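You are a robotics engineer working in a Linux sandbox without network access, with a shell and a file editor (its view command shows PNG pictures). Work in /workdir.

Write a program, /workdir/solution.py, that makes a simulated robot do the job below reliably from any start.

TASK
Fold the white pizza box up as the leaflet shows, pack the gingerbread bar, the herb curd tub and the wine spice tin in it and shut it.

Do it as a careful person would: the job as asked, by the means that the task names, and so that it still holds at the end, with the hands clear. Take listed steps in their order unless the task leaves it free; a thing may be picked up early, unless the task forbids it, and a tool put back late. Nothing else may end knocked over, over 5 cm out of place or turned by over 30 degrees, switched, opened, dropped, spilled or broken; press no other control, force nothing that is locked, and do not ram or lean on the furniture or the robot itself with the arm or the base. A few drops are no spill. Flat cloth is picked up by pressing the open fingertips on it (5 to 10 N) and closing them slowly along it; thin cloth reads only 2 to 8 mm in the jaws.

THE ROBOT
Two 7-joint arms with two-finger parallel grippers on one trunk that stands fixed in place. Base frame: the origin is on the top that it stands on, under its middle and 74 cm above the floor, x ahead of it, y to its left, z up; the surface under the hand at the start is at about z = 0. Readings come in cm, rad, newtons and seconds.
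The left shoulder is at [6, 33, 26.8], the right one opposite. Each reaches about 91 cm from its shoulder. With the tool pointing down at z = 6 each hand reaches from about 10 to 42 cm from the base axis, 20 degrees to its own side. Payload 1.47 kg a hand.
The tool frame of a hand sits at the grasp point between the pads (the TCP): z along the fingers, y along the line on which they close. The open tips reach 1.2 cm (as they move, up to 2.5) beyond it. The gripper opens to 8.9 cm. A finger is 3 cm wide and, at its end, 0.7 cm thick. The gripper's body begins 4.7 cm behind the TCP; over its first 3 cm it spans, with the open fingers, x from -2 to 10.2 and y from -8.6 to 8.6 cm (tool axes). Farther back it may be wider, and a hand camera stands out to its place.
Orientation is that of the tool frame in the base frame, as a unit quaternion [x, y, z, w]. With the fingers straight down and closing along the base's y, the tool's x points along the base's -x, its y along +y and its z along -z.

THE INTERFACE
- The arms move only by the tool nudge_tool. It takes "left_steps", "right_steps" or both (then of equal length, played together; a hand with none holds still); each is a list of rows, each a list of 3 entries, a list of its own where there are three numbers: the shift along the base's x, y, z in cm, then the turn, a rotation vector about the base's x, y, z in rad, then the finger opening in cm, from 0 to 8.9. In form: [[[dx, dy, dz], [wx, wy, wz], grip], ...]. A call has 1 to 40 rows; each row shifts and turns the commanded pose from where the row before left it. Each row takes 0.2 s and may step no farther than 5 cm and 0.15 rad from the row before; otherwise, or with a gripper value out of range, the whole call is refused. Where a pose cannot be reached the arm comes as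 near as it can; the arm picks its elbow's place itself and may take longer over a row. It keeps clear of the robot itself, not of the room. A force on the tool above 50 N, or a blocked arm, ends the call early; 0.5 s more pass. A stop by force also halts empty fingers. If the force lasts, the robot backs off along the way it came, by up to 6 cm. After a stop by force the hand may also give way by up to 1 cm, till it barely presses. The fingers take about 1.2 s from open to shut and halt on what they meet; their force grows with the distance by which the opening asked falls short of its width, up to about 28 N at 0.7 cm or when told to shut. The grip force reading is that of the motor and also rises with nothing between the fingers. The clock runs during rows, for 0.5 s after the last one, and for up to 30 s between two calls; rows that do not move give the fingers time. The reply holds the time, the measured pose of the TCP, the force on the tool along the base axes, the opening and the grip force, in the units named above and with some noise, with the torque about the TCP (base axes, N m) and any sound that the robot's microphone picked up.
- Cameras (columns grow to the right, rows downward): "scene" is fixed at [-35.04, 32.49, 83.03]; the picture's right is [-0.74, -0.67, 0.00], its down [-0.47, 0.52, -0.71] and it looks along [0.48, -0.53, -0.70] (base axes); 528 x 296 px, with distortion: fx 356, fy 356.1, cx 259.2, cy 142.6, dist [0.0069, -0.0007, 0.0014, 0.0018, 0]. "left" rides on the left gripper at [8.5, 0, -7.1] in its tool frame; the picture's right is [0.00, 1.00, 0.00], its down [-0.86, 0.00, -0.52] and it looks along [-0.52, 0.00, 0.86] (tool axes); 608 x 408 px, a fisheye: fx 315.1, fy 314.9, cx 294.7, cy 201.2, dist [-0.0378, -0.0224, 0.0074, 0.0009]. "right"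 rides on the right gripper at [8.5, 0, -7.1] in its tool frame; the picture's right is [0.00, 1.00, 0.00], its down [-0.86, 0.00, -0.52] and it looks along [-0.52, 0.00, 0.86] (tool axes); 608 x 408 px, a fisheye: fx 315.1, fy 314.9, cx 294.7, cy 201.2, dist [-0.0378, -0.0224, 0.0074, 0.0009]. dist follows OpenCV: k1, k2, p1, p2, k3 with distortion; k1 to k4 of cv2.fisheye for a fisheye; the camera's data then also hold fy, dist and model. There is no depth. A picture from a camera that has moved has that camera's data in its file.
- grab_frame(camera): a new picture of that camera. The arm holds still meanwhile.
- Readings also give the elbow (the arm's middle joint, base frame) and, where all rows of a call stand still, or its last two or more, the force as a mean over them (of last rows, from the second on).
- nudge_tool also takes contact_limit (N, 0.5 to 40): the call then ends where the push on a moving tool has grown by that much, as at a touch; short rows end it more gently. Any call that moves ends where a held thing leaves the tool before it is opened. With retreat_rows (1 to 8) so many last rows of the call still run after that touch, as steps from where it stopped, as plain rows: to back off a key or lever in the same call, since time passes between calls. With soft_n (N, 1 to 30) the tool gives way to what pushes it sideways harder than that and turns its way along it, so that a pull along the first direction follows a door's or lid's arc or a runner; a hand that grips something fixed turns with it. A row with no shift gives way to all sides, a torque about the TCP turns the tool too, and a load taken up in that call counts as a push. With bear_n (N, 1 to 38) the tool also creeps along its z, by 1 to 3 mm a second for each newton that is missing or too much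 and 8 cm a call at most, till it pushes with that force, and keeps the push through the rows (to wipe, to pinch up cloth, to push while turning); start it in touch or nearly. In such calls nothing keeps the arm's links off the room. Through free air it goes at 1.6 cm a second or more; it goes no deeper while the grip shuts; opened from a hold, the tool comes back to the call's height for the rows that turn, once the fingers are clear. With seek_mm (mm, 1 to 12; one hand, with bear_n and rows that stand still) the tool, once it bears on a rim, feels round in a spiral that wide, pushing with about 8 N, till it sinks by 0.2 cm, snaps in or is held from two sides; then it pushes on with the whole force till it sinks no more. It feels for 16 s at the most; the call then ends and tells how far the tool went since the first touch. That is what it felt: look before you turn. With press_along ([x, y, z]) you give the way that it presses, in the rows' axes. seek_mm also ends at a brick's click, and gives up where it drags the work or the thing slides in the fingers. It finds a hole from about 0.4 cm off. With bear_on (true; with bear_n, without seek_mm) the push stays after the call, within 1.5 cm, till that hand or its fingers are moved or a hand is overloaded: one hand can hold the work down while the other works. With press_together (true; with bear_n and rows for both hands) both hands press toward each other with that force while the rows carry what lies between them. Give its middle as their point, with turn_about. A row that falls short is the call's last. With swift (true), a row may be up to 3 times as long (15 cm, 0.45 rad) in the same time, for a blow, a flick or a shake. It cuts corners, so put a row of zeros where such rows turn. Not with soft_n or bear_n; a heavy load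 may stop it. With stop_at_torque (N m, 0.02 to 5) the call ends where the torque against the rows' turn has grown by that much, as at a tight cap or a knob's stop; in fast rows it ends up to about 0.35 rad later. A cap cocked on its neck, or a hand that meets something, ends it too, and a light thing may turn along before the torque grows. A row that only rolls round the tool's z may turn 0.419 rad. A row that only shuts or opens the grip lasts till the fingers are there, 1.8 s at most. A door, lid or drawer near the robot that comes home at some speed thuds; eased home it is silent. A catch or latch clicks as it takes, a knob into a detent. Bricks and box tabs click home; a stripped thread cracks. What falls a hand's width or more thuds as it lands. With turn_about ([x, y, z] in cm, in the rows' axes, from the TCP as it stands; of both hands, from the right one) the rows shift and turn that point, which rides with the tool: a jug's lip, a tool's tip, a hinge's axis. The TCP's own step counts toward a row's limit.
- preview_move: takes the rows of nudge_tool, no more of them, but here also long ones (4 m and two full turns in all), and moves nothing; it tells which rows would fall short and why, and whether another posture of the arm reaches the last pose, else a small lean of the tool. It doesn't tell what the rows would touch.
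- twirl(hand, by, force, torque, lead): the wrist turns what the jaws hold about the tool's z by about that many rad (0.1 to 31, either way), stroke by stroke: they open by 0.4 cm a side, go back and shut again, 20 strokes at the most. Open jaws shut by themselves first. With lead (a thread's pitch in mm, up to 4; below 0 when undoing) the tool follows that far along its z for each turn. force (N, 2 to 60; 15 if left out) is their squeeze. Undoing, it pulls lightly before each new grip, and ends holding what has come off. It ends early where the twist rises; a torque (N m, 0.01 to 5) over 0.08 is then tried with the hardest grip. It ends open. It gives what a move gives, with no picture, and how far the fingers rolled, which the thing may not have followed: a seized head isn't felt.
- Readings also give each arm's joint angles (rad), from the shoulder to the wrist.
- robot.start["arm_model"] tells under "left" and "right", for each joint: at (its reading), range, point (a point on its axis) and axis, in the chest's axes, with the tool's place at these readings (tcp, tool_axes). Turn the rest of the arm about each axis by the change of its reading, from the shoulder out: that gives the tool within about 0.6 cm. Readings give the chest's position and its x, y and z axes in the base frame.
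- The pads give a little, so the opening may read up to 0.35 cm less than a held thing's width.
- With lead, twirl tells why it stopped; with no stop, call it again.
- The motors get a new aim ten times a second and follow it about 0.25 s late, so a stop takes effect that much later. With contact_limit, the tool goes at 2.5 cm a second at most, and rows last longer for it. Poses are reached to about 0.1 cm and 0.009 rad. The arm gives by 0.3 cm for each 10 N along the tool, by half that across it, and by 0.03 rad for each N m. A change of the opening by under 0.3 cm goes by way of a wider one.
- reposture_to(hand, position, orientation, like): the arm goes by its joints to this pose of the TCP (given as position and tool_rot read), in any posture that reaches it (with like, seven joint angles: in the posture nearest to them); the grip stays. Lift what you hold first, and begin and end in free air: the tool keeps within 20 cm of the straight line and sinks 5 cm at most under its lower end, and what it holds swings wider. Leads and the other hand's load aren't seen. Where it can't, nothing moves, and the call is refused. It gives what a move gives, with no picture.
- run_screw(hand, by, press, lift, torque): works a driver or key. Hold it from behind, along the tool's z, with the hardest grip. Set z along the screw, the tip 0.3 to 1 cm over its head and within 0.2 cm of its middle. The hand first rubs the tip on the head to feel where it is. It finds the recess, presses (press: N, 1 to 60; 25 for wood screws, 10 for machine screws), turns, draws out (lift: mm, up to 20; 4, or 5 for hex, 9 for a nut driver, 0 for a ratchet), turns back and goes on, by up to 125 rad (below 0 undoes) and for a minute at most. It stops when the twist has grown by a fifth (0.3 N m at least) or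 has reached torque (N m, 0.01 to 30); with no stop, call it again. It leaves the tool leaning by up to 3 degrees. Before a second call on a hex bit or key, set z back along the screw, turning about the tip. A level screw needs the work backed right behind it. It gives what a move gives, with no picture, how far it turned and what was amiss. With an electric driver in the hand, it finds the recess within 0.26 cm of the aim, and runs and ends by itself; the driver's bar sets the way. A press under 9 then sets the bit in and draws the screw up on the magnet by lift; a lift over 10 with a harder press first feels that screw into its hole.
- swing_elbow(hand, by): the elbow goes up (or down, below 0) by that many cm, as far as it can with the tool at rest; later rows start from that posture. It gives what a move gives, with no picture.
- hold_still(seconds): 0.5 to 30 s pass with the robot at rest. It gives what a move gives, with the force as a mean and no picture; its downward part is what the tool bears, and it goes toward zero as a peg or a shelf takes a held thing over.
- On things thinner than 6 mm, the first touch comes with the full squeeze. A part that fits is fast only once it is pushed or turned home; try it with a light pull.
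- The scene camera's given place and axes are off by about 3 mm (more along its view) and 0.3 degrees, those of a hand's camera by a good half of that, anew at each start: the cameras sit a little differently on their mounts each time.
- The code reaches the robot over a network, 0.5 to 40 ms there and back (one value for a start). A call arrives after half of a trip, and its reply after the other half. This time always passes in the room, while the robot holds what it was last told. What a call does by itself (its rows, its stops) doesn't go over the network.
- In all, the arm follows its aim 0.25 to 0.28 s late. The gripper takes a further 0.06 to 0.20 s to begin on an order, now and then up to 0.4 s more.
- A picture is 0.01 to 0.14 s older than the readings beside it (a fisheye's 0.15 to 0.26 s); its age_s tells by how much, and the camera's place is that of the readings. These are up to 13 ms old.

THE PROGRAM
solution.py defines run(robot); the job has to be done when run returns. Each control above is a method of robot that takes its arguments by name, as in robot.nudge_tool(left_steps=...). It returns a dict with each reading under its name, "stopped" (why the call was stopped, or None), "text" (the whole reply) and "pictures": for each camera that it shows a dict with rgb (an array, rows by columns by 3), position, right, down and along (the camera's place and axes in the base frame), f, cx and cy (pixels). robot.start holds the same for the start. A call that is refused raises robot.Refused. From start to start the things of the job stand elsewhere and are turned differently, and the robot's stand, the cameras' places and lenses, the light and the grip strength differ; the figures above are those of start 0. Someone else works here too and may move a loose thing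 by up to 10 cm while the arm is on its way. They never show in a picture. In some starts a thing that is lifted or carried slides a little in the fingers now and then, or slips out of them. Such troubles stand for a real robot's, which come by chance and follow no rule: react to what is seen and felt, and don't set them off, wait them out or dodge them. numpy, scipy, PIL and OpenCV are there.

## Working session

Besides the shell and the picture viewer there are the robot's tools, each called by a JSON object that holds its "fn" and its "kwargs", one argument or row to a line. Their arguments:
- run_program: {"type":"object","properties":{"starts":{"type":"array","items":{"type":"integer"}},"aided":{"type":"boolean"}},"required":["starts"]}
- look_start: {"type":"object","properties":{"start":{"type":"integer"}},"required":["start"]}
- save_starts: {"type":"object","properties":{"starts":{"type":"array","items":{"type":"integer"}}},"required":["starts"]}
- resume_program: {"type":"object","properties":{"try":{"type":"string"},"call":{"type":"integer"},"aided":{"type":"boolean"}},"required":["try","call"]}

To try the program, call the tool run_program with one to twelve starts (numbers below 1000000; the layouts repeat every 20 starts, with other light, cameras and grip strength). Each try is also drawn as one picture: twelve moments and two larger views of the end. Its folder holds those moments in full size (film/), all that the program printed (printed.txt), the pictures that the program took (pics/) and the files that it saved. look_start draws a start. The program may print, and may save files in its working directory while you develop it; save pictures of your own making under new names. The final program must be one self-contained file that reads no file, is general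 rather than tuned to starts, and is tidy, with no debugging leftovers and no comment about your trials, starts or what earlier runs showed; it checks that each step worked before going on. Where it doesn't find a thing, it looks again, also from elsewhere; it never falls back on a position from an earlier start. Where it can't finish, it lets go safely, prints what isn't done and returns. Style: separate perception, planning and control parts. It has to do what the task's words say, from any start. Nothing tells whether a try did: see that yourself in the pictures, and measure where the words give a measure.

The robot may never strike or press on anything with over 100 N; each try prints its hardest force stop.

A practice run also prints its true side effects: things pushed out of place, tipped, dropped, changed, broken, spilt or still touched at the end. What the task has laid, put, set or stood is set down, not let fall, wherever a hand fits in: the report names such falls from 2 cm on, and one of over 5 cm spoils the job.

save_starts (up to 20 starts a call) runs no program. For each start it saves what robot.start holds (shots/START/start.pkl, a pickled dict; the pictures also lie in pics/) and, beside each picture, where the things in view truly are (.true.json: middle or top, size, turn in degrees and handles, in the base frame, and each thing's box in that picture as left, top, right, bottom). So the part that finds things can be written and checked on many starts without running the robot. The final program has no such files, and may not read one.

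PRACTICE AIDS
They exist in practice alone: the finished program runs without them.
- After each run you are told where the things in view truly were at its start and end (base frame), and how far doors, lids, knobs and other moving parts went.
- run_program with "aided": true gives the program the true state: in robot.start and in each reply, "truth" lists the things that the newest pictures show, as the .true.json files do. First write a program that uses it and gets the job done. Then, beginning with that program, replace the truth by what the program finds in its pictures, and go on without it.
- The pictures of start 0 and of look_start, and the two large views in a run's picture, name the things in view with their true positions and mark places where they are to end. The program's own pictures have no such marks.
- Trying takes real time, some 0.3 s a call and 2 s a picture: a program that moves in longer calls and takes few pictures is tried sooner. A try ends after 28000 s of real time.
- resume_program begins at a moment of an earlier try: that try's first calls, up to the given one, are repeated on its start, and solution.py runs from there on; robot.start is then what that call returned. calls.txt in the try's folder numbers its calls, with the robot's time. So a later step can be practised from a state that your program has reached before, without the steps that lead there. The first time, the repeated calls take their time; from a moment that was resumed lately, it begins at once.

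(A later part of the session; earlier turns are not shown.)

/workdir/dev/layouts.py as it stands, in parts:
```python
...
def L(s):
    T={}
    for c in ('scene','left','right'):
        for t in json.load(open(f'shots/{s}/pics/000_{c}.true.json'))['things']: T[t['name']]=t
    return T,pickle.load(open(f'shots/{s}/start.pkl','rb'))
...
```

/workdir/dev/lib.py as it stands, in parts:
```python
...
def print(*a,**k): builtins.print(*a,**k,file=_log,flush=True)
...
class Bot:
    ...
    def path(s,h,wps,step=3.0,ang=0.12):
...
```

```bash
cd /workdir; for r in 033 038 039 040 042 046 049 053; do echo "=== $r"; awk '/^def run/{p=1} p' runs/${r}_start1/solution.py; done
```

```text
=== 033
def run(robot):
    b=Bot(robot)
    b.move(right=[(b.cmd['right'][0]*V(1,1,0)+V(0,0,34),)],left=[(b.cmd['left'][0]*V(1,1,0)+V(0,0,34),)],quiet=True)
    b.move(right=[(V(30,-18,34),)],left=[(V(30,18,34),)],quiet=True)
    b.repost('right',V(22,-14,22),down(X)); b.repost('left',V(22,8,22),down(X))
    b.look('right'); b.boxframe()
    drag(b,(20,-5),180,(-3,-11),(-3,4))
    b.move(right=[(V(28,-16,18),)],left=[(V(20,12,18),)],quiet=True)
    b.repost('right',V(30,-14,18),down(Y)); b.repost('left',V(18,8,18),down(-Y))
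    b.look('right'); b.boxframe(); print(b.angles())
    b.move(right=[(b.W(-11.5,1,10),)],left=[(b.W(3,-1,10),)],quiet=True)
    side(b,-1,0,3,(2.5,0),(6,-3),12)
    b.move(left=[(b.cmd['left'][0]+V(0,0,10),)],quiet=True,free=True)
    b.move(left=[(b.W(11,4.5,12),b.B*down(Y,X*6))],right=[(b.W(-4,2,12),b.B*down(-Y,-X*20))],quiet=True)
    b.look('right'); b.boxframe(); print(b.angles())
    side(b,1,4.5,4.5,(-1,3),(-4,-2),20)
    rise(b,'left',16); rise(b,'right',14)
    b.look('right'); b.boxframe(); print('#',b.n-1,b.angles())
    if min(b.T[n]['now'] for n in('left side','right side'))<86: return
    b.move(right=[(V(28,-14,18),)],left=[(V(10,-5,20),),(V(20,12,20),)],quiet=True)
    b.repost('right',V(24,-14,18),down(X)); b.repost('left',V(20,8,18),down(X))
    b.move(left=[(b.W(0,-6,12),)],right=[(V(26,-18,18),)],quiet=True)
    slide(b,'left',(0,-5),down(-X),(21,-1))
    b.move(left=[(V(22,12,16),)],right=[(V(22,-6,16),)],quiet=True)
    b.look('left'); b.boxframe(); print(b.angles())
    hold(b,'right',(0,7.5),down(-X),0,12)
    ear(b,'left',-1,-1,-X,162); ear(b,'left',1,-1,-X,162)
    b.look('left'); rise(b,'right',12)
    b.move(right=[(b.W(-3,12,16),)],left=[(b.W(0,-6.5,12),)],quiet=True)
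    b.look('right'); b.boxframe(); print(b.angles())
    hold(b,'left',(0,-11),down(-X),0,12)
    ear(b,'right',-1,1,-X,162); ear(b,'right',1,1,-X,162)
    rise(b,'right',18); rise(b,'left',10)
    b.look('right'); b.boxframe(); print('#',b.n-1,b.angles())
    b.move(right=[(V(28,-20,18),)],left=[(b.W(0,-4,10),)],quiet=True)
    slide(b,'left',(0,-4),down(-X),(20.5,-11))
    b.move(left=[(V(25,10,14),)],quiet=True)
    b.repost('right',V(26,-16,14),down(-Y,X*15))
    b.look('right'); b.boxframe(); print(b.angles())
    hold(b,'right',(-3,6),down(Y,-X*15),0,24)
    b.look('left'); b.boxframe(); print('#',b.n-1,b.angles())
    front1(b); front2(b)
=== 038
def run(robot):
    b=Bot(robot); b.look('left'); b.boxframe(); b.grip['right']=0
    b.move(left=[(b.W(-4.4,-22,10),b.B*down(-Y,-X*8-Y*8),0)],quiet=True)
    front2(b)
=== 039
def run(robot):
    b=Bot(robot); b.look('left'); b.boxframe(); b.grip['right']=0; b.grip['left']=0
    out=-Y
    def P(x,z,lean=0,e=1,X0=-1):
        R=down(-Y,out*lean); return tippose(b,V(X0,-8.65,0)+x*out+z*Z-R.apply(X)*1.5*e,R,0)
    for w in ([(-2.6,1.6),(-2.7,.8),(-2.6,.42)],[(-2.1,.42)],[(-1.6,.42)],[(-1.1,.42)],[(-.6,.42)],[(-.1,.42)],[(.4,.42)],[(.9,.42)]):
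        b.move(left=[P(*q) for q in w]+STILL,step=.3,quiet=True); frep(b,w[-1])
        if np.linalg.norm(fbox(b,'left'))>26 or 'click' in b.last['text']: break
    b.look('left')
    b.move(left=[P(*q) for q in ((-2.5,.8),(-3.5,4),(-3.5,7,8),(-2,10,8))],step=1,quiet=True); frep(b,'rest')
=== 040
def run(robot):
    b=Bot(robot); b.look('left'); b.boxframe(); b.grip['right']=0; b.grip['left']=0
    print(b.angles())
    R=down(-Y)
    b.move(left=[tippose(b,(-1,-8.2,8),R,0),tippose(b,(-1,-8.2,5.7),R,0)],quiet=True)
    for z in (5.3,5.1,4.9,4.7,4.5,4.3):
        b.move(left=[tippose(b,(-1,-8.2,z),R,0)]+STILL,step=.15,quiet=True); frep(b,z)
        if np.linalg.norm(fbox(b,'left'))>26 or 'click' in b.last['text']: break
    rise(b,'left',14); frep(b,'rest')
    rise(b,'right',16); b.look('left'); print(b.angles())
    b.move(right=[(V(26,-30,20),)],left=[(V(22,10,22),)],quiet=True)
    b.repost('left',V(26,-8,26),tool([.9,0,-.0]+V(0,0,-.5),[.3,0,1]))
    b.look('left'); b.look('scene')
=== 042
def run(robot):
    b=Bot(robot); b.look('left'); b.boxframe(); b.grip['right']=0; b.grip['left']=0
    R=down(-Y)
    b.move(left=[tippose(b,(-1,-8.2,5.7),R,0),tippose(b,(-1,-8.2,4.8),R,0)]+STILL,step=.5,quiet=True); lrep(b,'press')
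    rise(b,'left',14); rise(b,'right',16); lrep(b,'rest')
    b.move(right=[(V(32,-28,22),)],left=[(V(24,6,20),)],quiet=True)
    b.repost('left',*Wp(b,wall_grip(-4.5,up=9))[:2]); b.look('left'); b.boxframe(); b.look('scene')
    b.move(left=[Wp(b,wall_grip(-4.5,up=6),3.5)]*6+[Wp(b,wall_grip(-4.5),3.5)],quiet=True)
    b.move(left=[Wp(b,wall_grip(-4.5),0)],quiet=True); lrep(b,'pinched'); print(b.angles())
    b.o=V(24,5,0); b.B=rv(Z,180)
    b.move(left=[Wp(b,wall_grip(-4.5))],step=1,quiet=True); lrep(b,'slid')
    b.move(left=[Wp(b,wall_grip(-4.5,beta=a)) for a in (5,10,15,20)]+STILL,quiet=True); b.look('scene'); lrep(b,'tilted')
    p,R=flap_grip(-5,-4,34,beta=20)
    b.repost('right',*Wp(b,(p-R.apply(Z)*7,R))[:2])
    b.move(right=[(None,None,7)],quiet=True); b.look('right')
    b.move(right=[Wp(b,(p,R),7)],step=1.5,quiet=True); lrep(b,'around')
    b.move(right=[(None,None,0)],quiet=True); lrep(b,'caught'); b.look('right')
    P=lerp((20,-5,-4,34),(0,25,10,15),8)
    b.move(left=[Wp(b,wall_grip(-4.5,beta=q[0])) for q in P],right=[Wp(b,flap_grip(*q[1:],beta=q[0])) for q in P],quiet=True); lrep(b,'down')
    b.move(left=[(None,None,3.5)],quiet=True)
    b.move(left=[Wp(b,wall_grip(-4.5,up=6),3.5),Wp(b,wall_grip(-4.5,up=6),0)],quiet=True)
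    hold(b,'left',(2,-1),down(-X,-Y*8),0,22)
    t=(25,10,15)
    for u in ((50,20,5),(70,22,-8),(85,20,-15),(65,40,-15),(50,55,-15),(47,24,-8)):
        b.move(right=[Wp(b,flap_grip(*q)) for q in lerp(t,u,6)]+STILL,quiet=True); lrep(b,u); t=u
    b.look('scene')
    b.move(right=[(None,None,5)],quiet=True); p,R=flap_grip(*t)
    b.move(right=[Wp(b,(p-R.apply(Z)*8,R))],quiet=True); b.look('right'); lrep(b,'rest'); joints(b)
=== 046
def run(robot):
    b=Bot(robot); b.look('scene'); b.boxframe(); b.grip['left']=0; b.look('right'); b.look('left'); b.look('scene')
    b.move(left=[(b.cmd['left'][0]-V(0,0,.4),)],quiet=True)
    t=(38,11,0)
    b.move(right=[Wp(b,back(flap_grip(*t),8),5),Wp(b,flap_grip(*t),5)],quiet=True); b.move(right=[(None,None,0)],quiet=True)
    for u in ((56,48,-10),(38,20,30),(34,14,112),(38,19,60)):
        b.move(right=[Wp(b,flap_grip(*q)) for q in lerp(t,u,6)]+STILL,quiet=True); lrep(b,u); t=u
    b.move(right=[(None,None,3)],quiet=True)
    b.move(right=[Wp(b,back(flap_grip(*t),6))],quiet=True,free=True); lrep(b,'rest')
    rise(b,'left',14); b.move(right=[(V(30,-26,32),)],quiet=True); b.repost('right',V(26,-28,28),down(X))
    b.repost('left',*Wp(b,side_grip(-1,Y,9))[:2]); b.move(left=[(None,None,3.5)],quiet=True)
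    b.move(left=[Wp(b,side_grip(-1,Y))],quiet=True); b.move(left=[(None,None,0)],quiet=True)
    W=[]
    for q in lerp((*b.o[:2],180),(20,0,270),10):
        b.o=V(q[0],q[1],0); b.B=rv(Z,q[2]); W.append(Wp(b,side_grip(-1,Y)))
    b.move(left=W,quiet=True); b.move(left=[(None,None,3)],quiet=True); b.move(left=[Wp(b,side_grip(-1,Y,11))],quiet=True,free=True)
    b.move(left=[(V(22,20,24),)],quiet=True); b.look('scene'); b.boxframe(); lrep(b,'turned')
    t1,t2=b.T['back wall']['now'],b.T['lid']['now']
    for h,sg in (('left',-1),('right',1)):
        o=other(h); goto(b,o,b.W(-sg*3,-3.5,12),b.B*down(-sg*X),24); hold(b,o,(-sg*3,-3.5),down(-sg*X),0,15)
        p,R,_=Wp(b,wing_grip(t1,t2,sg,35,up=6)); b.move(**{h:[(V(p[0],p[1],26),)]},quiet=True); b.repost(h,V(p[0],p[1],26),R)
        b.move(**{h:[(p,R,6.5),(p,R,6.5),Wp(b,wing_grip(t1,t2,sg,35),6.5)]},quiet=True); b.move(**{h:[(None,None,0)]},quiet=True); b.look(h); lrep(b,'pinch'); joints(b)
        b.move(**{h:[Wp(b,wing_grip(t1,t2,sg,f)) for f in (45,60,75,90,100,112,125)]+STILL},quiet=True)
        b.look(h); lrep(b,'top'); joints(b)
        b.move(**{h:[Wp(b,wing_grip(t1,t2,sg,f)) for f in (110,95,80,68)]},quiet=True); b.move(**{h:[(None,None,2.5)]},quiet=True)
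        b.move(**{h:[Wp(b,wing_grip(t1,t2,sg,68,up=8)),(V(24,-sg*22,26),)]},quiet=True,free=True); rise(b,o,14); b.move(**{o:[(V(22,sg*20,24),None)]},quiet=True); b.look('scene'); lrep(b,'rest')
    b.boxframe()
    pack(b,'right','gingerbread bar',(0,4.3),-X,4.5,.5); lrep(b,'bar')
    pack(b,'left','herb curd tub',(3.3,-2.3),X,5.5,.8); lrep(b,'tub')
    pack(b,'left','wine spice tin',(-3.3,-2.3),X,5.3,.7)
    b.look('scene'); b.boxframe(); lrep(b,'packed')
    t=(b.T['back wall']['now'],b.T['lid']['now']); SG={'left':-1,'right':1}
    for h in HANDS: goto(b,h,*Wp(b,wing_peg(*t,SG[h],14,up=9))[:2],24)
    b.move(**{h:[(None,None,0)] for h in HANDS},quiet=True)
    b.move(**{h:[Wp(b,wing_peg(*t,SG[h],11.5,d=2.1))] for h in HANDS},quiet=True); b.look('scene'); lrep(b,'beside')
=== 049
def run(robot):
    b=Bot(robot); b.look('scene'); b.boxframe(); b.grip={h:0 for h in HANDS}
    t=(35,15); SG={'left':-1,'right':1}; xs=7.15
    b.move(**{h:[(b.cmd[h][0]+b.B.apply(X)*SG[h]*8+6*Z,)] for h in HANDS},quiet=True)
    for h in HANDS: b.repost(h,*Wp(b,peg(*t,SG[h],17,up=6))[:2])
    b.move(**{h:[Wp(b,peg(*t,SG[h],12))] for h in HANDS},quiet=True); b.look('scene'); lrep2(b,'beside')
    b.move(**{h:[Wp(b,peg(*t,SG[h],xs))]+STILL for h in HANDS},step=.5,quiet=True); b.look('scene'); lrep2(b,'squeezed'); t=(35,15,0)
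    for u in ((55,30,.4),(72,42,1),(86,52,1.6),(90,62,2.0),(90,73,2.2)):
        b.move(**{h:[Wp(b,peg(q[0],q[1],SG[h],xs,bias=q[2])) for q in lerp(t,u,5)]+STILL for h in HANDS},quiet=True); b.look('scene'); lrep2(b,u); t=u
        if max(b.force(h)[2] for h in HANDS)>12: break
    joints(b)
    b.move(**{h:[(b.cmd[h][0]+b.B.apply(X)*SG[h]*2.6,)]+STILL for h in HANDS},step=.5,quiet=True); b.look('scene'); lrep2(b,'let go')
    b.move(**{h:[(b.cmd[h][0]+b.B.apply(X)*SG[h]*4+8*Z,)]+STILL*8 for h in HANDS},quiet=True); b.look('scene'); lrep2(b,'up')
=== 053
def run(robot):
    b=Bot(robot); b.look('scene'); b.boxframe(); b.grip={h:0 for h in HANDS}; lrep2(b,'start')
    b.move(**{h:[(b.cmd[h][0]+b.B.apply(X)*sg*6+4*Z,)] for h,sg in (('left',-1),('right',1))},quiet=True)
    Rs=down(-X,Y*12); H=V(0,8.85,4.95)
    def top(e,s=5,up=0): return tippose(b,H+s*dirv(180-e)+(up)*dirv(90-e)-Rs.apply(Y)*.7*np.sign(-Rs.apply(Y)[1]),Rs,0)
    b.repost('right',*top(29,up=12)[:2]); b.move(right=[top(29,up=1)],quiet=True)
    b.move(right=[top(22)]+STILL,step=.4,quiet=True); b.look('scene'); lrep2(b,'lid 22')
    Rp=down(X,-Y*12-X*10)
    def P(e,a,r=2.9,off=0):
        c=H+16.25*dirv(180-e)+r*dirv(180+a)+(.15+off)*dirv(90+a); c[2]=max(c[2],5.7); c[1]+=1.1*np.clip((a-45)/40,0,1)
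        return tippose(b,c-Rp.apply(Y)*.7*np.sign(Rp.apply(Y)[1]),Rp,0)
    b.repost('left',*Wp(b,(V(-12,-10,21),Rp))[:2]); joints(b)
    b.move(left=[P(22,25,off=3),P(22,25,off=.6)],quiet=True); b.look('scene'); lrep2(b,'before')
    b.move(left=[P(22,a) for a in (35,45,55,65,75,85)]+STILL,step=.5,quiet=True); b.look('scene'); lrep2(b,'in')
    for es in ((20,18,16),(14,12,10),(8,)):
        b.move(right=[top(e) for e in es]+STILL,left=[P(e,88) for e in es]+STILL,quiet=True); b.look('scene'); lrep2(b,es)
    b.look('left'); b.look('right')
    p=b.cmd['left'][0]-b.B.apply(Y)*2.8
    b.move(left=[(p,),(p+Z*6,),(p+Z*12-b.B.apply(X)*14,)],step=1,quiet=True,free=True); b.look('scene'); lrep2(b,'off')
    b.move(right=[top(8,up=1),top(8,13,up=1),top(0,13,.1)]+STILL,step=.6,quiet=True); b.look('scene'); lrep2(b,'press')
    b.move(right=[top(0,13,-.2)]+STILL,step=.2,quiet=True); b.look('scene'); lrep2(b,'press')
    b.move(right=[top(0,13,up=7),(V(28,-20,20),)],quiet=True); b.look('scene'); lrep2(b,'end')
    robot.hold_still(seconds=20); b.look('scene'); b.look('right'); lrep2(b,'later')
```

```bash
cd /workdir; grep -n -A22 "^def seat" dev/prim.py | tail -30; grep -n -A6 "^def peg\|^def lrep2" runs/049_start1/solution.py; python3 dev/layouts.py; cat runs/053_start1/log.txt 2>/dev/null | cut -c1-220 || true; find runs/053_start1 -type f | head -30
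```

```text
116-    for k in range(6):
117-        b.move(**{h:[P(x,z)]+STILL},step=.3,quiet=True); f=fbox(b,h)
118-        print('  x %.2f z %.2f'%(x,z),f,tipnow(b,h,out))
119-        if f[2]<2 and abs(f@out-N)<1.5: break
120-        if f[2]>2: z+=(f[2]-.7)/45
121-        else: x-=(N-f@out)*.07
122-    return x,z
123:def seat(b,h,P,out,L,N):
124-    b.move(**{h:[P(L+.9,max(1,tipnow(b,h)[2])),P(L+.9,.5)]},quiet=True)
125-    z=.03
126-    for k in range(6):
127-        b.move(**{h:[P(L+.9,z)]+STILL},step=.15,quiet=True); f=fbox(b,h)
128-        if f[2]>1.5: break
129-        z-=.07
130-    z+=f[2]/35+.1
131-    x=L-N*.075
132-    for k in range(7):
133-        b.move(**{h:[P(x,z)]+STILL},step=.3,quiet=True); f=fbox(b,h)
134-        if f[2]<2 and abs(f@out-N)<2: break
135-        if f[2]>2: z+=(f[2]-.7)/45
136-        else: x-=(N-f@out)*.07
137-    print('  seat',k,'x %.2f z %.2f'%(x,z),f,tipnow(b,h,out))
138-    return x,z
139-def side(b,sg,yp,yf,hp,hf,lean,FM=26):
140-    h='left' if sg>0 else 'right'; o=other(h); name='left side' if sg<0 else 'right side'
141-    out=V(sg,0,0); g=4.5; Rb=down(Y*sg,out*6.5); H=V(sg*8.1,yp,0); Rh=down(-Y*sg,-out*lean)
142-    hold(b,o,hp,Rh,0,26)
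143-    def P(x,z): return tippose(b,H+x*out+z*Z,Rb,g,out)
144-    x,z0=seat(b,h,P,out,4.85,12)
145-    b.move(**{h:[P(r*np.cos(rad(a)),z0+r*np.sin(rad(a))) for a,r in ((3,x),(10,x),(20,x+.05),(30,x+.1),(40,x+.15))]},tag='peel'); print('  ',b.ang(name))
497:def lrep2(b,t):
498-    lrep(b,t); print('     ears',[b.T[n]['now'] if n in b.fresh else '?' for n in ('left back ear','right back ear','left side','right side')], b.T['lid']['pivot'] if 'lid' in b.fresh else '')
499:def peg(t1,t2,sg,x,s=10.5,d=2.0,lean=5,fw=0,up=0,bias=0):
500-    R=down(sg*X,sg*X*lean+Y*fw); P=chain(t1,t2)[0]+s*dirv(t1+t2)+d*dirv(t1+t2+90)+sg*x*X+up*Z-Y*bias
501-    return P-R.apply(V(-1.5,0,2.44)),R
502-def run(robot):
503-    b=Bot(robot); b.look('scene'); b.boxframe(); b.grip={h:0 for h in HANDS}
504-    t=(35,15); SG={'left':-1,'right':1}; xs=7.15
505-    b.move(**{h:[(b.cmd[h][0]+b.B.apply(X)*SG[h]*8+6*Z,)] for h in HANDS},quiet=True)
0 [('whit', [21.6, -17.9], -179.0), ('ging', [10.4, -58.5], 171.0), ('herb', [17.3, 21.0], 82.0), ('wine', [40.4, 10.4], -72.0), ('leaf', [48.0, -22.9], -86.0)] [-35.04  32.49  83.03]
1 [('whit', [16.6, -8.4], -174.0), ('ging', [33.4, -47.8], 51.0), ('herb', [19.0, 18.1], 158.0), ('wine', [33.4, 19.9], -19.0), ('leaf', [49.8, -11.4], -93.0)] [ -6.69  -0.77 103.44]
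2 [('whit', [17.8, -14.2], 142.0), ('ging', [11.6, -58.3], -127.0), ('herb', [2.7, 11.5], 141.0), ('wine', [28.0, 12.2], 5.0), ('leaf', [46.0, -11.0], -96.0)] [ -8.37   0.92 109.35]
3 [('whit', [15.5, 2.5], 175.0), ('ging', [37.1, -32.1], 88.0), ('herb', [19.5, 32.9], 161.0), ('wine', [31.3, 21.9], -53.0), ('leaf', [49.0, 5.0], -87.0)] [ -7.3   20.04 103.26]
4 [('whit', [13.2, -13.2], 178.0), ('ging', [29.8, -64.7], 64.0), ('herb', [1.7, 12.2], -158.0), ('wine', [10.8, 18.5], -90.0), ('leaf', [43.6, -30.7], -108.0)] [ -1.71  12.53 112.22]
5 [('whit', [20.0, -6.4], 177.0), ('ging', [27.7, -54.2], -88.0), ('herb', [-0.4, 14.7], 71.0), ('wine', [19.2, 34.8], 53.0), ('leaf', [44.9, -22.3], -83.0)] [-13.65 -12.59 115.94]
6 [('whit', [21.2, 4.0], -175.0), ('ging', [21.7, -33.9], -2.0), ('herb', [23.3, 29.7], 98.0), ('wine', [29.3, 38.3], -86.0), ('leaf', [49.1, -4.3], -91.0)] [ -8.41  -7.94 104.87]
7 [('whit', [16.3, -14.4], 170.0), ('ging', [29.8, -62.7], 36.0), ('herb', [34.8, 9.8], -58.0), ('wine', [10.7, 13.0], -13.0), ('leaf', [48.4, -19.9], -93.0)] [-19.56  11.82 137.62]
8 [('whit', [10.6, -14.9], -175.0), ('ging', [16.3, -57.3], -49.0), ('herb', [24.3, 17.0], -111.0), ('wine', [29.6, 6.4], -75.0), ('leaf', [40.7, -24.7], -93.0)] [-13.35  39.43  78.27]
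9 [('whit', [15.9, -10.3], -173.0), ('ging', [3.0, -48.8], -140.0), ('herb', [0.4, 10.0], 58.0), ('wine', [19.6, 19.0], 92.0), ('leaf', [42.3, -13.8], -92.0)] [-30.36  30.46  85.61]
10 [('whit', [15.3, 4.6], -177.0), ('ging', [8.5, -56.4], -122.0), ('herb', [21.8, 33.5], 17.0), ('wine', [35.4, 23.0], 66.0), ('leaf', [41.2, -22.7], -105.0)] [-25.01 -22.09 106.23]
11 [('whit', [18.3, -12.9], 165.0), ('ging', [13.7, -58.9], 37.0), ('herb', [24.3, 19.4], 50.0), ('wine', [7.1, 9.4], 8.0), ('leaf', [45.9, -15.6], -98.0)] [-47.2   57.54  96.74]
12 [('whit', [15.7, -13.1], -170.0), ('ging', [19.6, -63.2], 105.0), ('herb', [11.2, 11.8], -131.0), ('wine', [39.7, 9.8], 177.0), ('leaf', [48.0, -26.2], -90.0)] [ -6.68   2.65 104.76]
13 [('whit', [19.1, 12.8], -179.0), ('ging', [31.0, -40.8], -171.0), ('herb', [17.6, 39.6], 80.0), ('wine', [44.2, 27.9], -83.0), ('leaf', [46.5, -6.1], -85.0)] [-12.33   2.38 108.03]
14 [('whit', [19.8, -13.2], 169.0), ('ging', [6.9, -63.0], 144.0), ('herb', [15.8, 15.4], 174.0), ('wine', [33.8, 22.9], -142.0), ('leaf', [46.7, -8.8], -80.0)] [-18.08   4.76 111.42]
15 [('whit', [12.1, -15.9], -177.0), ('ging', [24.1, -55.1], 142.0), ('herb', [24.0, 20.5], 103.0), ('wine', [23.3, 12.0], -163.0), ('leaf', [42.8, -24.2], -85.0)] [-20.85  41.67  75.89]
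16 [('whit', [14.2, 15.1], 163.0), ('ging', [16.2, -23.5], 6.0), ('herb', [38.8, 29.8], -42.0), ('wine', [29.6, 45.1], 87.0), ('leaf', [43.5, 0.2], -103.0)] [ -9.09  -0.72 102.9 ]
17 [('whit', [21.7, 3.0], 161.0), ('ging', [20.9, -34.7], -160.0), ('herb', [20.2, 30.1], -141.0), ('wine', [36.3, 32.5], 21.0), ('leaf', [47.4, -6.3], -92.0)] [ -3.99  -2.08 101.3 ]
18 [('whit', [20.0, 7.0], 174.0), ('ging', [37.8, -39.9], 103.0), ('herb', [28.0, 43.2], 167.0), ('wine', [23.1, 32.3], -30.0), ('leaf', [45.4, -3.9], -84.0)] [ -9.1  -9.  110.5]
19 [('whit', [18.1, -10.5], -172.0), ('ging', [17.9, -55.7], -16.0), ('herb', [15.7, 18.2], -135.0), ('wine', [38.1, 0.9], 36.0), ('leaf', [44.3, -26.9], -97.0)] [-14.51  33.2   89.3 ]
#1 start BW 84 Ld 66 Fl 57 W 88 87 WT 83 box [20.3, 0.1, 0.2] -90.0 0 FL [-0.6 -0.3  0.6] FR [-0.2  0.  -1.3] w 0.02 0.0
      [29.4, 0.1, 4.9] [15.4, 0.1, 13.1] [-15.31  -4.11  14.12]
#3 repost right e 0.000 [ 0.83 -0.03  0.01  2.14  0.16  1.18 -0.81]
#6 lid 22 BW 88 Ld 70 Fl 57 W 88 87 WT 83 box [20.3, 0.1, 0.2] -90.0 0 FL [ 0.9 -1.1  0. ] FR [0.3 0.7 3.4] w 0.02 0.0
      [29.1, 0.1, 4.9] [14.1, 0.1, 11.3] [-21.11  -4.13  18.  ]
#7 repost left e 0.000 [ 1.52 -1.23  0.06  2.96 -0.16  1.23  0.01]
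   q [ 1.52 -1.23  0.06  2.96 -0.16  1.23  0.01] [ 0.87  0.03  0.08  2.42  0.24  0.83 -0.79]
#9 before BW 88 Ld 70 Fl 57 W 88 87 WT 83 box [20.3, 0.1, 0.2] -90.0 0 FL [-0.3  0.9  0.1] FR [-0.  -0.9  2.9] w 0.02 0.0
      [29.1, 0.1, 4.9] [14.0, 0.1, 11.2] [ -0.11 -10.03  10.41]
#11 in BW 85 Ld 74 Fl 122 W 88 87 WT 83 box [20.9, 0.0, 0.2] -90.0 0 FL [ 0.1 -7.1  1.6] FR [1.1 4.8 4.2] w 0.02 0.0
      [30.0, 0.1, 4.9] [14.7, 0.0, 10.8] [-0.02 -6.46  7.97]
#13 (20, 18, 16) BW 86 Ld 79 Fl 114 W 88 88 WT 83 box [21.2, 0.1, 0.2] -90.0 0 FL [ 0.8 -4.  -0.7] FR [-0.4  3.6  4.2] w 0.02 0.0
      [30.2, 0.1, 4.9] [14.4, 0.1, 9.1] [-0.08 -6.84  6.27]
#15 (14, 12, 10) BW 86 Ld 82 Fl 110 W 88 88 WT 83 box [21.2, 0.1, 0.2] -90.0 0 FL [-1.8 -2.   0.6] FR [1.4 2.2 7.1] w 0.02 0.0
      [30.2, 0.1, 4.9] [14.2, 0.1, 8.3] [-0.08 -7.09  5.46]
#17 (8,) BW 86 Ld 82 Fl 106 W 88 88 WT 83 box [21.2, 0.1, 0.1] -90.0 0 FL [-0.2 -3.6 -2. ] FR [ 0.   1.3 12.3] w 0.02 0.0
      [30.2, 0.1, 4.9] [14.2, 0.1, 8.1] [-0.04 -7.23  5.47]
#21 off BW 88 Ld 86 Fl 92 W 88 88 WT 83 box [21.2, 0.1, 0.2] -90.0 0 FL [ 0.5 -0.3 -0.6] FR [-0.2  1.5  3.3] w 0.02 0.0
      [30.0, 0.1, 4.9] [13.8, 0.1, 6.6] [-14.21 -10.02  17.56]
#23 press BW 88 Ld 92 Fl 87 W 88 88 WT 83 box [21.2, 0.1, 0.2] -90.0 0 FL [0.2 0.4 0. ] FR [-0.4  1.7  1.9] w 0.02 0.0
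      [30.0, 0.1, 5.0] [13.7, 0.1, 4.7] [-14.19 -10.01  17.57]
#25 press BW 88 Ld 93 Fl 86 W 88 88 WT 83 box [21.2, 0.1, 0.2] -90.0 0 FL [ 0.2 -0.4  0.4] FR [ 0.6 -1.1  3.5] w 0.02 0.0
      [30.0, 0.1, 5.0] [13.7, 0.1, 4.4] [-14.19 -10.01  17.57]
#27 end BW 88 Ld 93 Fl 86 W 88 88 WT 83 box [21.2, 0.1, 0.2] -90.0 0 FL [-0.5  0.4  0.1] FR [-0.2  0.2  0.9] w 0.02 0.0
      [30.0, 0.1, 5.0] [13.7, 0.1, 4.4] [-14.19 -10.01  17.57]
#29 later BW 88 Ld 93 Fl 86 W ? 88 WT 83 box [21.2, 0.1, 0.2] -90.0 0 FL [-0.5  0.4  0.1] FR [-0.2  0.2  0.9] w 0.02 0.0
      [30.0, 0.1, 5.0] [13.7, 0.1, 4.4] [-14.19 -10.01  17.57]
runs/053_start1/log.txt
runs/053_start1/film/02_556s.png
runs/053_start1/film/08_580s.png
runs/053_start1/film/04_565s.png
runs/053_start1/film/11_604s.png
runs/053_start1/film/05_566s.png
runs/053_start1/film/07_575s.png
runs/053_start1/film/10_604s.png
runs/053_start1/film/06_569s.png
runs/053_start1/film/00_548s.png
runs/053_start1/film/09_581s.png
runs/053_start1/film/01_548s.png
runs/053_start1/film/03_561s.png
runs/053_start1/calls.txt
runs/053_start1/solution.py
runs/053_start1/all.txt
runs/053_start1/printed.txt
runs/053_start1/pics/394_right.json
runs/053_start1/pics/387_scene.json
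runs/053_start1/pics/393_scene.json
runs/053_start1/pics/370_scene.json
runs/053_start1/pics/385_scene.png
runs/053_start1/pics/383_right.json
runs/053_start1/pics/377_scene.json
runs/053_start1/pics/381_scene.json
runs/053_start1/pics/379_scene.json
runs/053_start1/pics/389_scene.json
runs/053_start1/pics/391_scene.json
runs/053_start1/pics/381_scene.png
runs/053_start1/pics/375_scene.json
```

View /workdir/tmp/a.png

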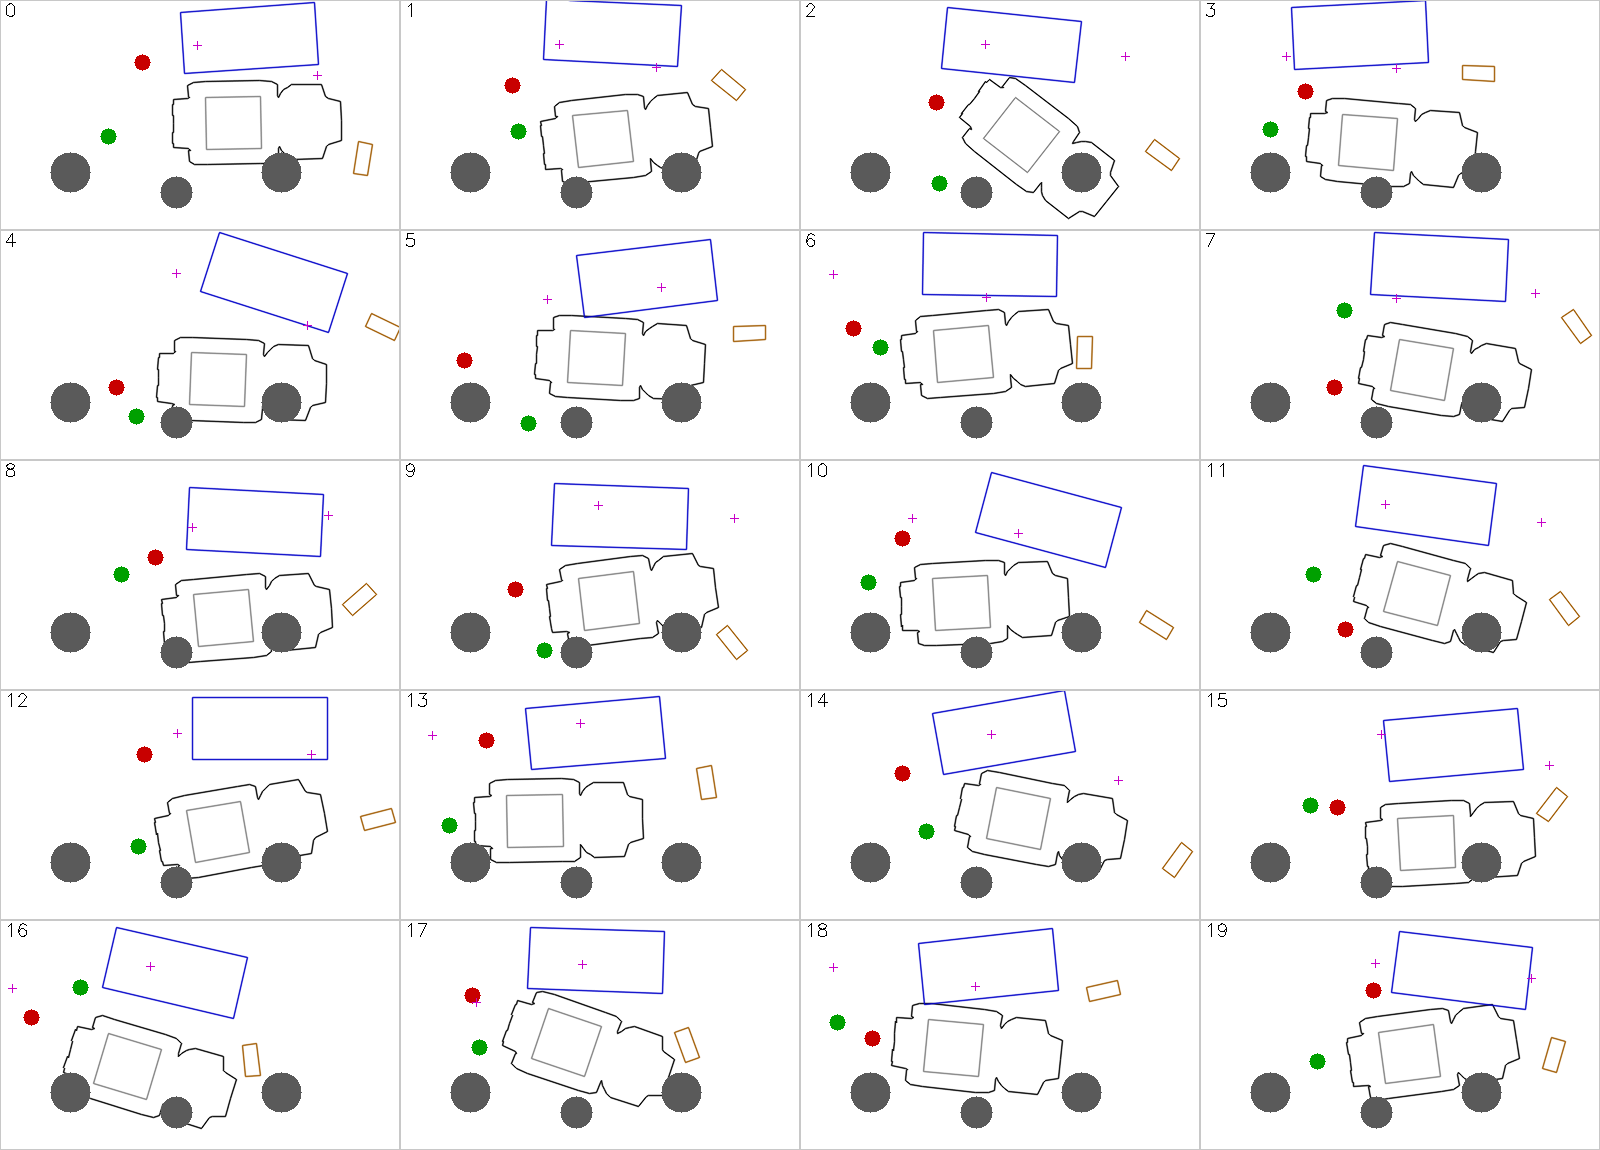

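View /workdir/runs/053_start1/film.png

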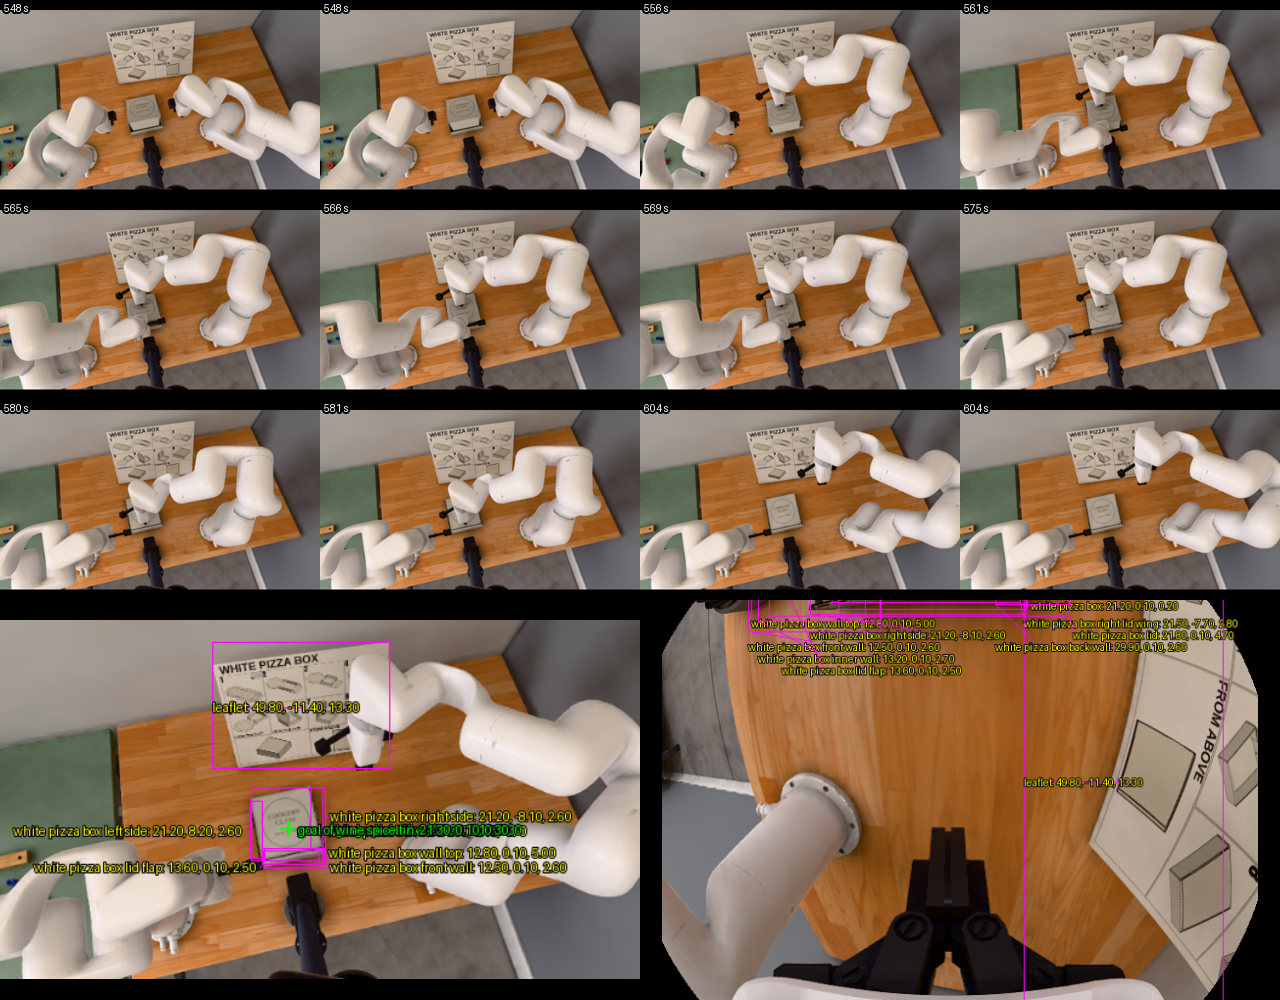

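```bash
cd /workdir; cat > tmp/q.py <<'E'
import sys; sys.path.insert(0,'dev')
from layouts import *
np.set_printoptions(precision=1,suppress=True,linewidth=200)
for s in range(20):
    T,d=L(s); am=d['arm_model']
    print(s,am['left']['point'][0],am['right']['point'][0],d['chest position'],T['white pizza box']['centre'][2],'L',np.array(d['left_position']),np.array(d['left_tool_rot']),'R',np.array(d['right_position']),np.array(d['right_tool_rot']),d['pictures']['left']['rgb'].shape,d['pictures']['scene']['rgb'].shape,round(d['pictures']['left']['f']))
print(d.keys()); print(d['text'][-600:])
E
python3 tmp/q.py; grep -h -i "stopped\|heard\|out of reach" runs/0[2-5]*/all.txt | sed 's/[0-9.]\+/N/g' | sort | uniq -c | sort -rn | cut -c1-420 | head -20; nproc; free -g | head -2
```

```text
0 [6.0, 33.0, 0.0] [6.0, -33.0, 0.0] [-0.01, -0.01, 26.78] 0.2 L [45.8 -6.7 21.1] [0. 1. 0. 0.] R [ 36.5 -44.2  31.1] [0. 1. 0. 0.] (408, 608, 3) (296, 528, 3) 315
1 [6.0, 33.0, 0.0] [6.0, -33.0, 0.0] [-0.01, 0.0, 26.81] 0.2 L [46.   5.1 25.4] [0. 1. 0. 0.] R [ 38.8 -25.2  30.7] [0. 1. 0. 0.] (408, 608, 3) (296, 528, 3) 315
2 [6.0, 33.0, 0.0] [6.0, -33.0, 0.0] [-0.01, -0.0, 26.8] 0.2 L [46.2 -3.1 27.9] [0. 1. 0. 0.] R [ 42.4 -46.9  31.8] [0. 1. 0. 0.] (408, 608, 3) (296, 528, 3) 315
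3 [6.0, 33.0, 0.0] [6.0, -33.0, 0.0] [0.01, 0.01, 26.8] 0.2 L [42.4 28.  24. ] [0. 1. 0. 0.] R [38.6 -6.5 29.4] [0. 1. 0. 0.] (408, 608, 3) (296, 528, 3) 315
4 [6.0, 33.0, 0.0] [6.0, -33.0, 0.0] [0.01, 0.01, 26.79] 0.2 L [46.3 -0.3 29. ] [0. 1. 0. 0.] R [ 30.2 -41.1  26.2] [0. 1. 0. 0.] (408, 608, 3) (296, 528, 3) 315
5 [6.0, 33.0, 0.0] [6.0, -33.0, 0.0] [0.0, -0.0, 26.81] 0.2 L [38.1  8.9 33.1] [0. 1. 0. 0.] R [ 42.  -26.8  29.2] [0. 1. 0. 0.] (408, 608, 3) (296, 528, 3) 315
6 [6.0, 33.0, 0.0] [6.0, -33.0, 0.0] [-0.01, -0.01, 26.8] 0.2 L [46.1 44.5 23.3] [0. 1. 0. 0.] R [39.  -3.2 30.6] [0. 1. 0. 0.] (408, 608, 3) (296, 528, 3) 315
7 [6.0, 33.0, 0.0] [6.0, -33.0, 0.0] [-0.01, 0.0, 26.8] 0.2 L [38.7 -6.4 31.9] [0. 1. 0. 0.] R [ 40.2 -49.9  26.7] [0. 1. 0. 0.] (408, 608, 3) (296, 528, 3) 315
8 [6.0, 33.0, 0.0] [6.0, -33.0, 0.0] [-0.0, -0.01, 26.82] 0.2 L [38.8 -5.2 29.3] [0. 1. 0. 0.] R [ 42.8 -47.7  27.9] [0. 1. 0. 0.] (408, 608, 3) (296, 528, 3) 315
9 [6.0, 33.0, 0.0] [6.0, -33.0, 0.0] [0.0, -0.01, 26.8] 0.2 L [45.8 -6.9 27.6] [0. 1. 0. 0.] R [ 41.7 -49.4  32.7] [0. 1. 0. 0.] (408, 608, 3) (296, 528, 3) 315
10 [6.0, 33.0, 0.0] [6.0, -33.0, 0.0] [0.02, -0.0, 26.82] 0.2 L [41.9 19.8 31.7] [0. 1. 0. 0.] R [ 36.9 -13.2  31.9] [0. 1. 0. 0.] (408, 608, 3) (296, 528, 3) 315
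11 [6.0, 33.0, 0.0] [6.0, -33.0, 0.0] [0.01, -0.0, 26.8] 0.2 L [46.2 -3.1 27.4] [0. 1. 0. 0.] R [ 40.5 -51.6  34.2] [0. 1. 0. 0.] (408, 608, 3) (296, 528, 3) 315
12 [6.0, 33.0, 0.0] [6.0, -33.0, 0.0] [0.01, -0.01, 26.81] 0.2 L [46.3 -0.5 32.7] [0. 1. 0. 0.] R [ 39.9 -42.2  32. ] [0. 1. 0. 0.] (408, 608, 3) (296, 528, 3) 315
13 [6.0, 33.0, 0.0] [6.0, -33.0, 0.0] [0.01, 0.01, 26.8] 0.2 L [45.7 44.9 26.1] [0. 1. 0. 0.] R [49.7 -1.5 33. ] [0. 1. 0. 0.] (408, 608, 3) (296, 528, 3) 315
14 [6.0, 33.0, 0.0] [6.0, -33.0, 0.0] [0.01, 0.02, 26.81] 0.2 L [46.  -4.9 27.1] [0. 1. 0. 0.] R [ 31.8 -44.6  28.8] [0. 1. 0. 0.] (408, 608, 3) (296, 528, 3) 315
15 [6.0, 33.0, 0.0] [6.0, -33.0, 0.0] [-0.0, -0.01, 26.79] 0.2 L [46.2 -1.6 33. ] [0. 1. 0. 0.] R [ 36.5 -54.3  23.2] [0. 1. 0. 0.] (408, 608, 3) (296, 528, 3) 315
16 [6.0, 33.0, 0.0] [6.0, -33.0, 0.0] [0.0, 0.01, 26.79] 0.2 L [38.5 51.2 28.7] [-0.  1.  0.  0.] R [45.6  7.9 26.6] [0. 1. 0. 0.] (408, 608, 3) (296, 528, 3) 315
17 [6.0, 33.0, 0.0] [6.0, -33.0, 0.0] [-0.01, 0.0, 26.8] 0.2 L [34.3 31.1 34.1] [-0.  1.  0.  0.] R [46.2 -2.1 25. ] [0. 1. 0. 0.] (408, 608, 3) (296, 528, 3) 315
18 [6.0, 33.0, 0.0] [6.0, -33.0, 0.0] [-0.01, 0.02, 26.81] 0.2 L [45.1 44.6 29.6] [0. 1. 0. 0.] R [39.2  0.2 23.9] [0. 1. 0. 0.] (408, 608, 3) (296, 528, 3) 315
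19 [6.0, 33.0, 0.0] [6.0, -33.0, 0.0] [-0.02, 0.01, 26.81] 0.2 L [46.3  0.1 31.3] [0. 1. 0. 0.] R [ 41.7 -48.7  24.9] [0. 1. 0. 0.] (408, 608, 3) (296, 528, 3) 315
dict_keys(['stopped', 'text', 'time_s', 'left_position', 'left_tool_rot', 'left_ft_force', 'left_torque', 'left_width', 'left_grasp_force', 'left_joint angles', 'left_elbow', 'right_position', 'right_tool_rot', 'right_ft_force', 'right_torque', 'right_width', 'right_grasp_force', 'right_joint angles', 'right_elbow', 'chest position', 'chest axes', 'pictures', 'arm_model'])
t_force: [-0.3, -0.3, -0.4]
left_torque: [0.02, -0.01, 0.03]
left_width: 8.9
left_grasp_force: 0.0
left_joint angles: [0.487, 0.145, 0.216, 1.627, -0.031, 1.374, -2.433]
left_elbow: [13.33, 27.82, 55.09]
right_position: [41.7, -48.66, 24.92]
right_tool_rot: [0.0, 1.0, 0.0, 0.0]
right_ft_force: [-0.7, 0.0, 0.0]
right_torque: [-0.02, -0.02, -0.01]
right_width: 8.89
right_grasp_force: 0.0
right_joint angles: [-1.262, -0.396, 0.749, 2.26, 0.286, 1.194, 2.48]
right_elbow: [6.88, -24.4, 55.12]
chest position: [-0.02, 0.01, 26.81]
chest axes: [[1.0, 0.0004, 0.0], [-0.0004, 1.0, 0.0], [0.0, 0.0, 1.0]]
      4 stopped in row N (right hand): the held thing left the tool; the commanded pose is now the measured one
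      3 stopped in row N (right hand): the force on the tool passed its limit at N N (the readings are from after the stop); the commanded pose is now the measured one
      3 stopped in row N (left hand): the held thing left the tool; the commanded pose is now the measured one
      3 heard: click, click
      2 left hand out of reach, approached as far as the arm can: row N (row N: the arm would meet the other arm; short by N cm and N rad)
      1 stopped in row N (left hand): the force on the tool passed its limit at N N (the readings are from after the stop); the commanded pose is now the measured one
      1 right hand out of reach, approached as far as the arm can: row N (row N: the arm would meet the other arm; short by N cm and N rad)
      1 left hand out of reach, approached as far as the arm can: row N (row N: the arm would meet the robot's body; short by N cm and N rad)
2
               total        used        free      shared  buff/cache   available
Mem:               3           0           3           0           0           3
```

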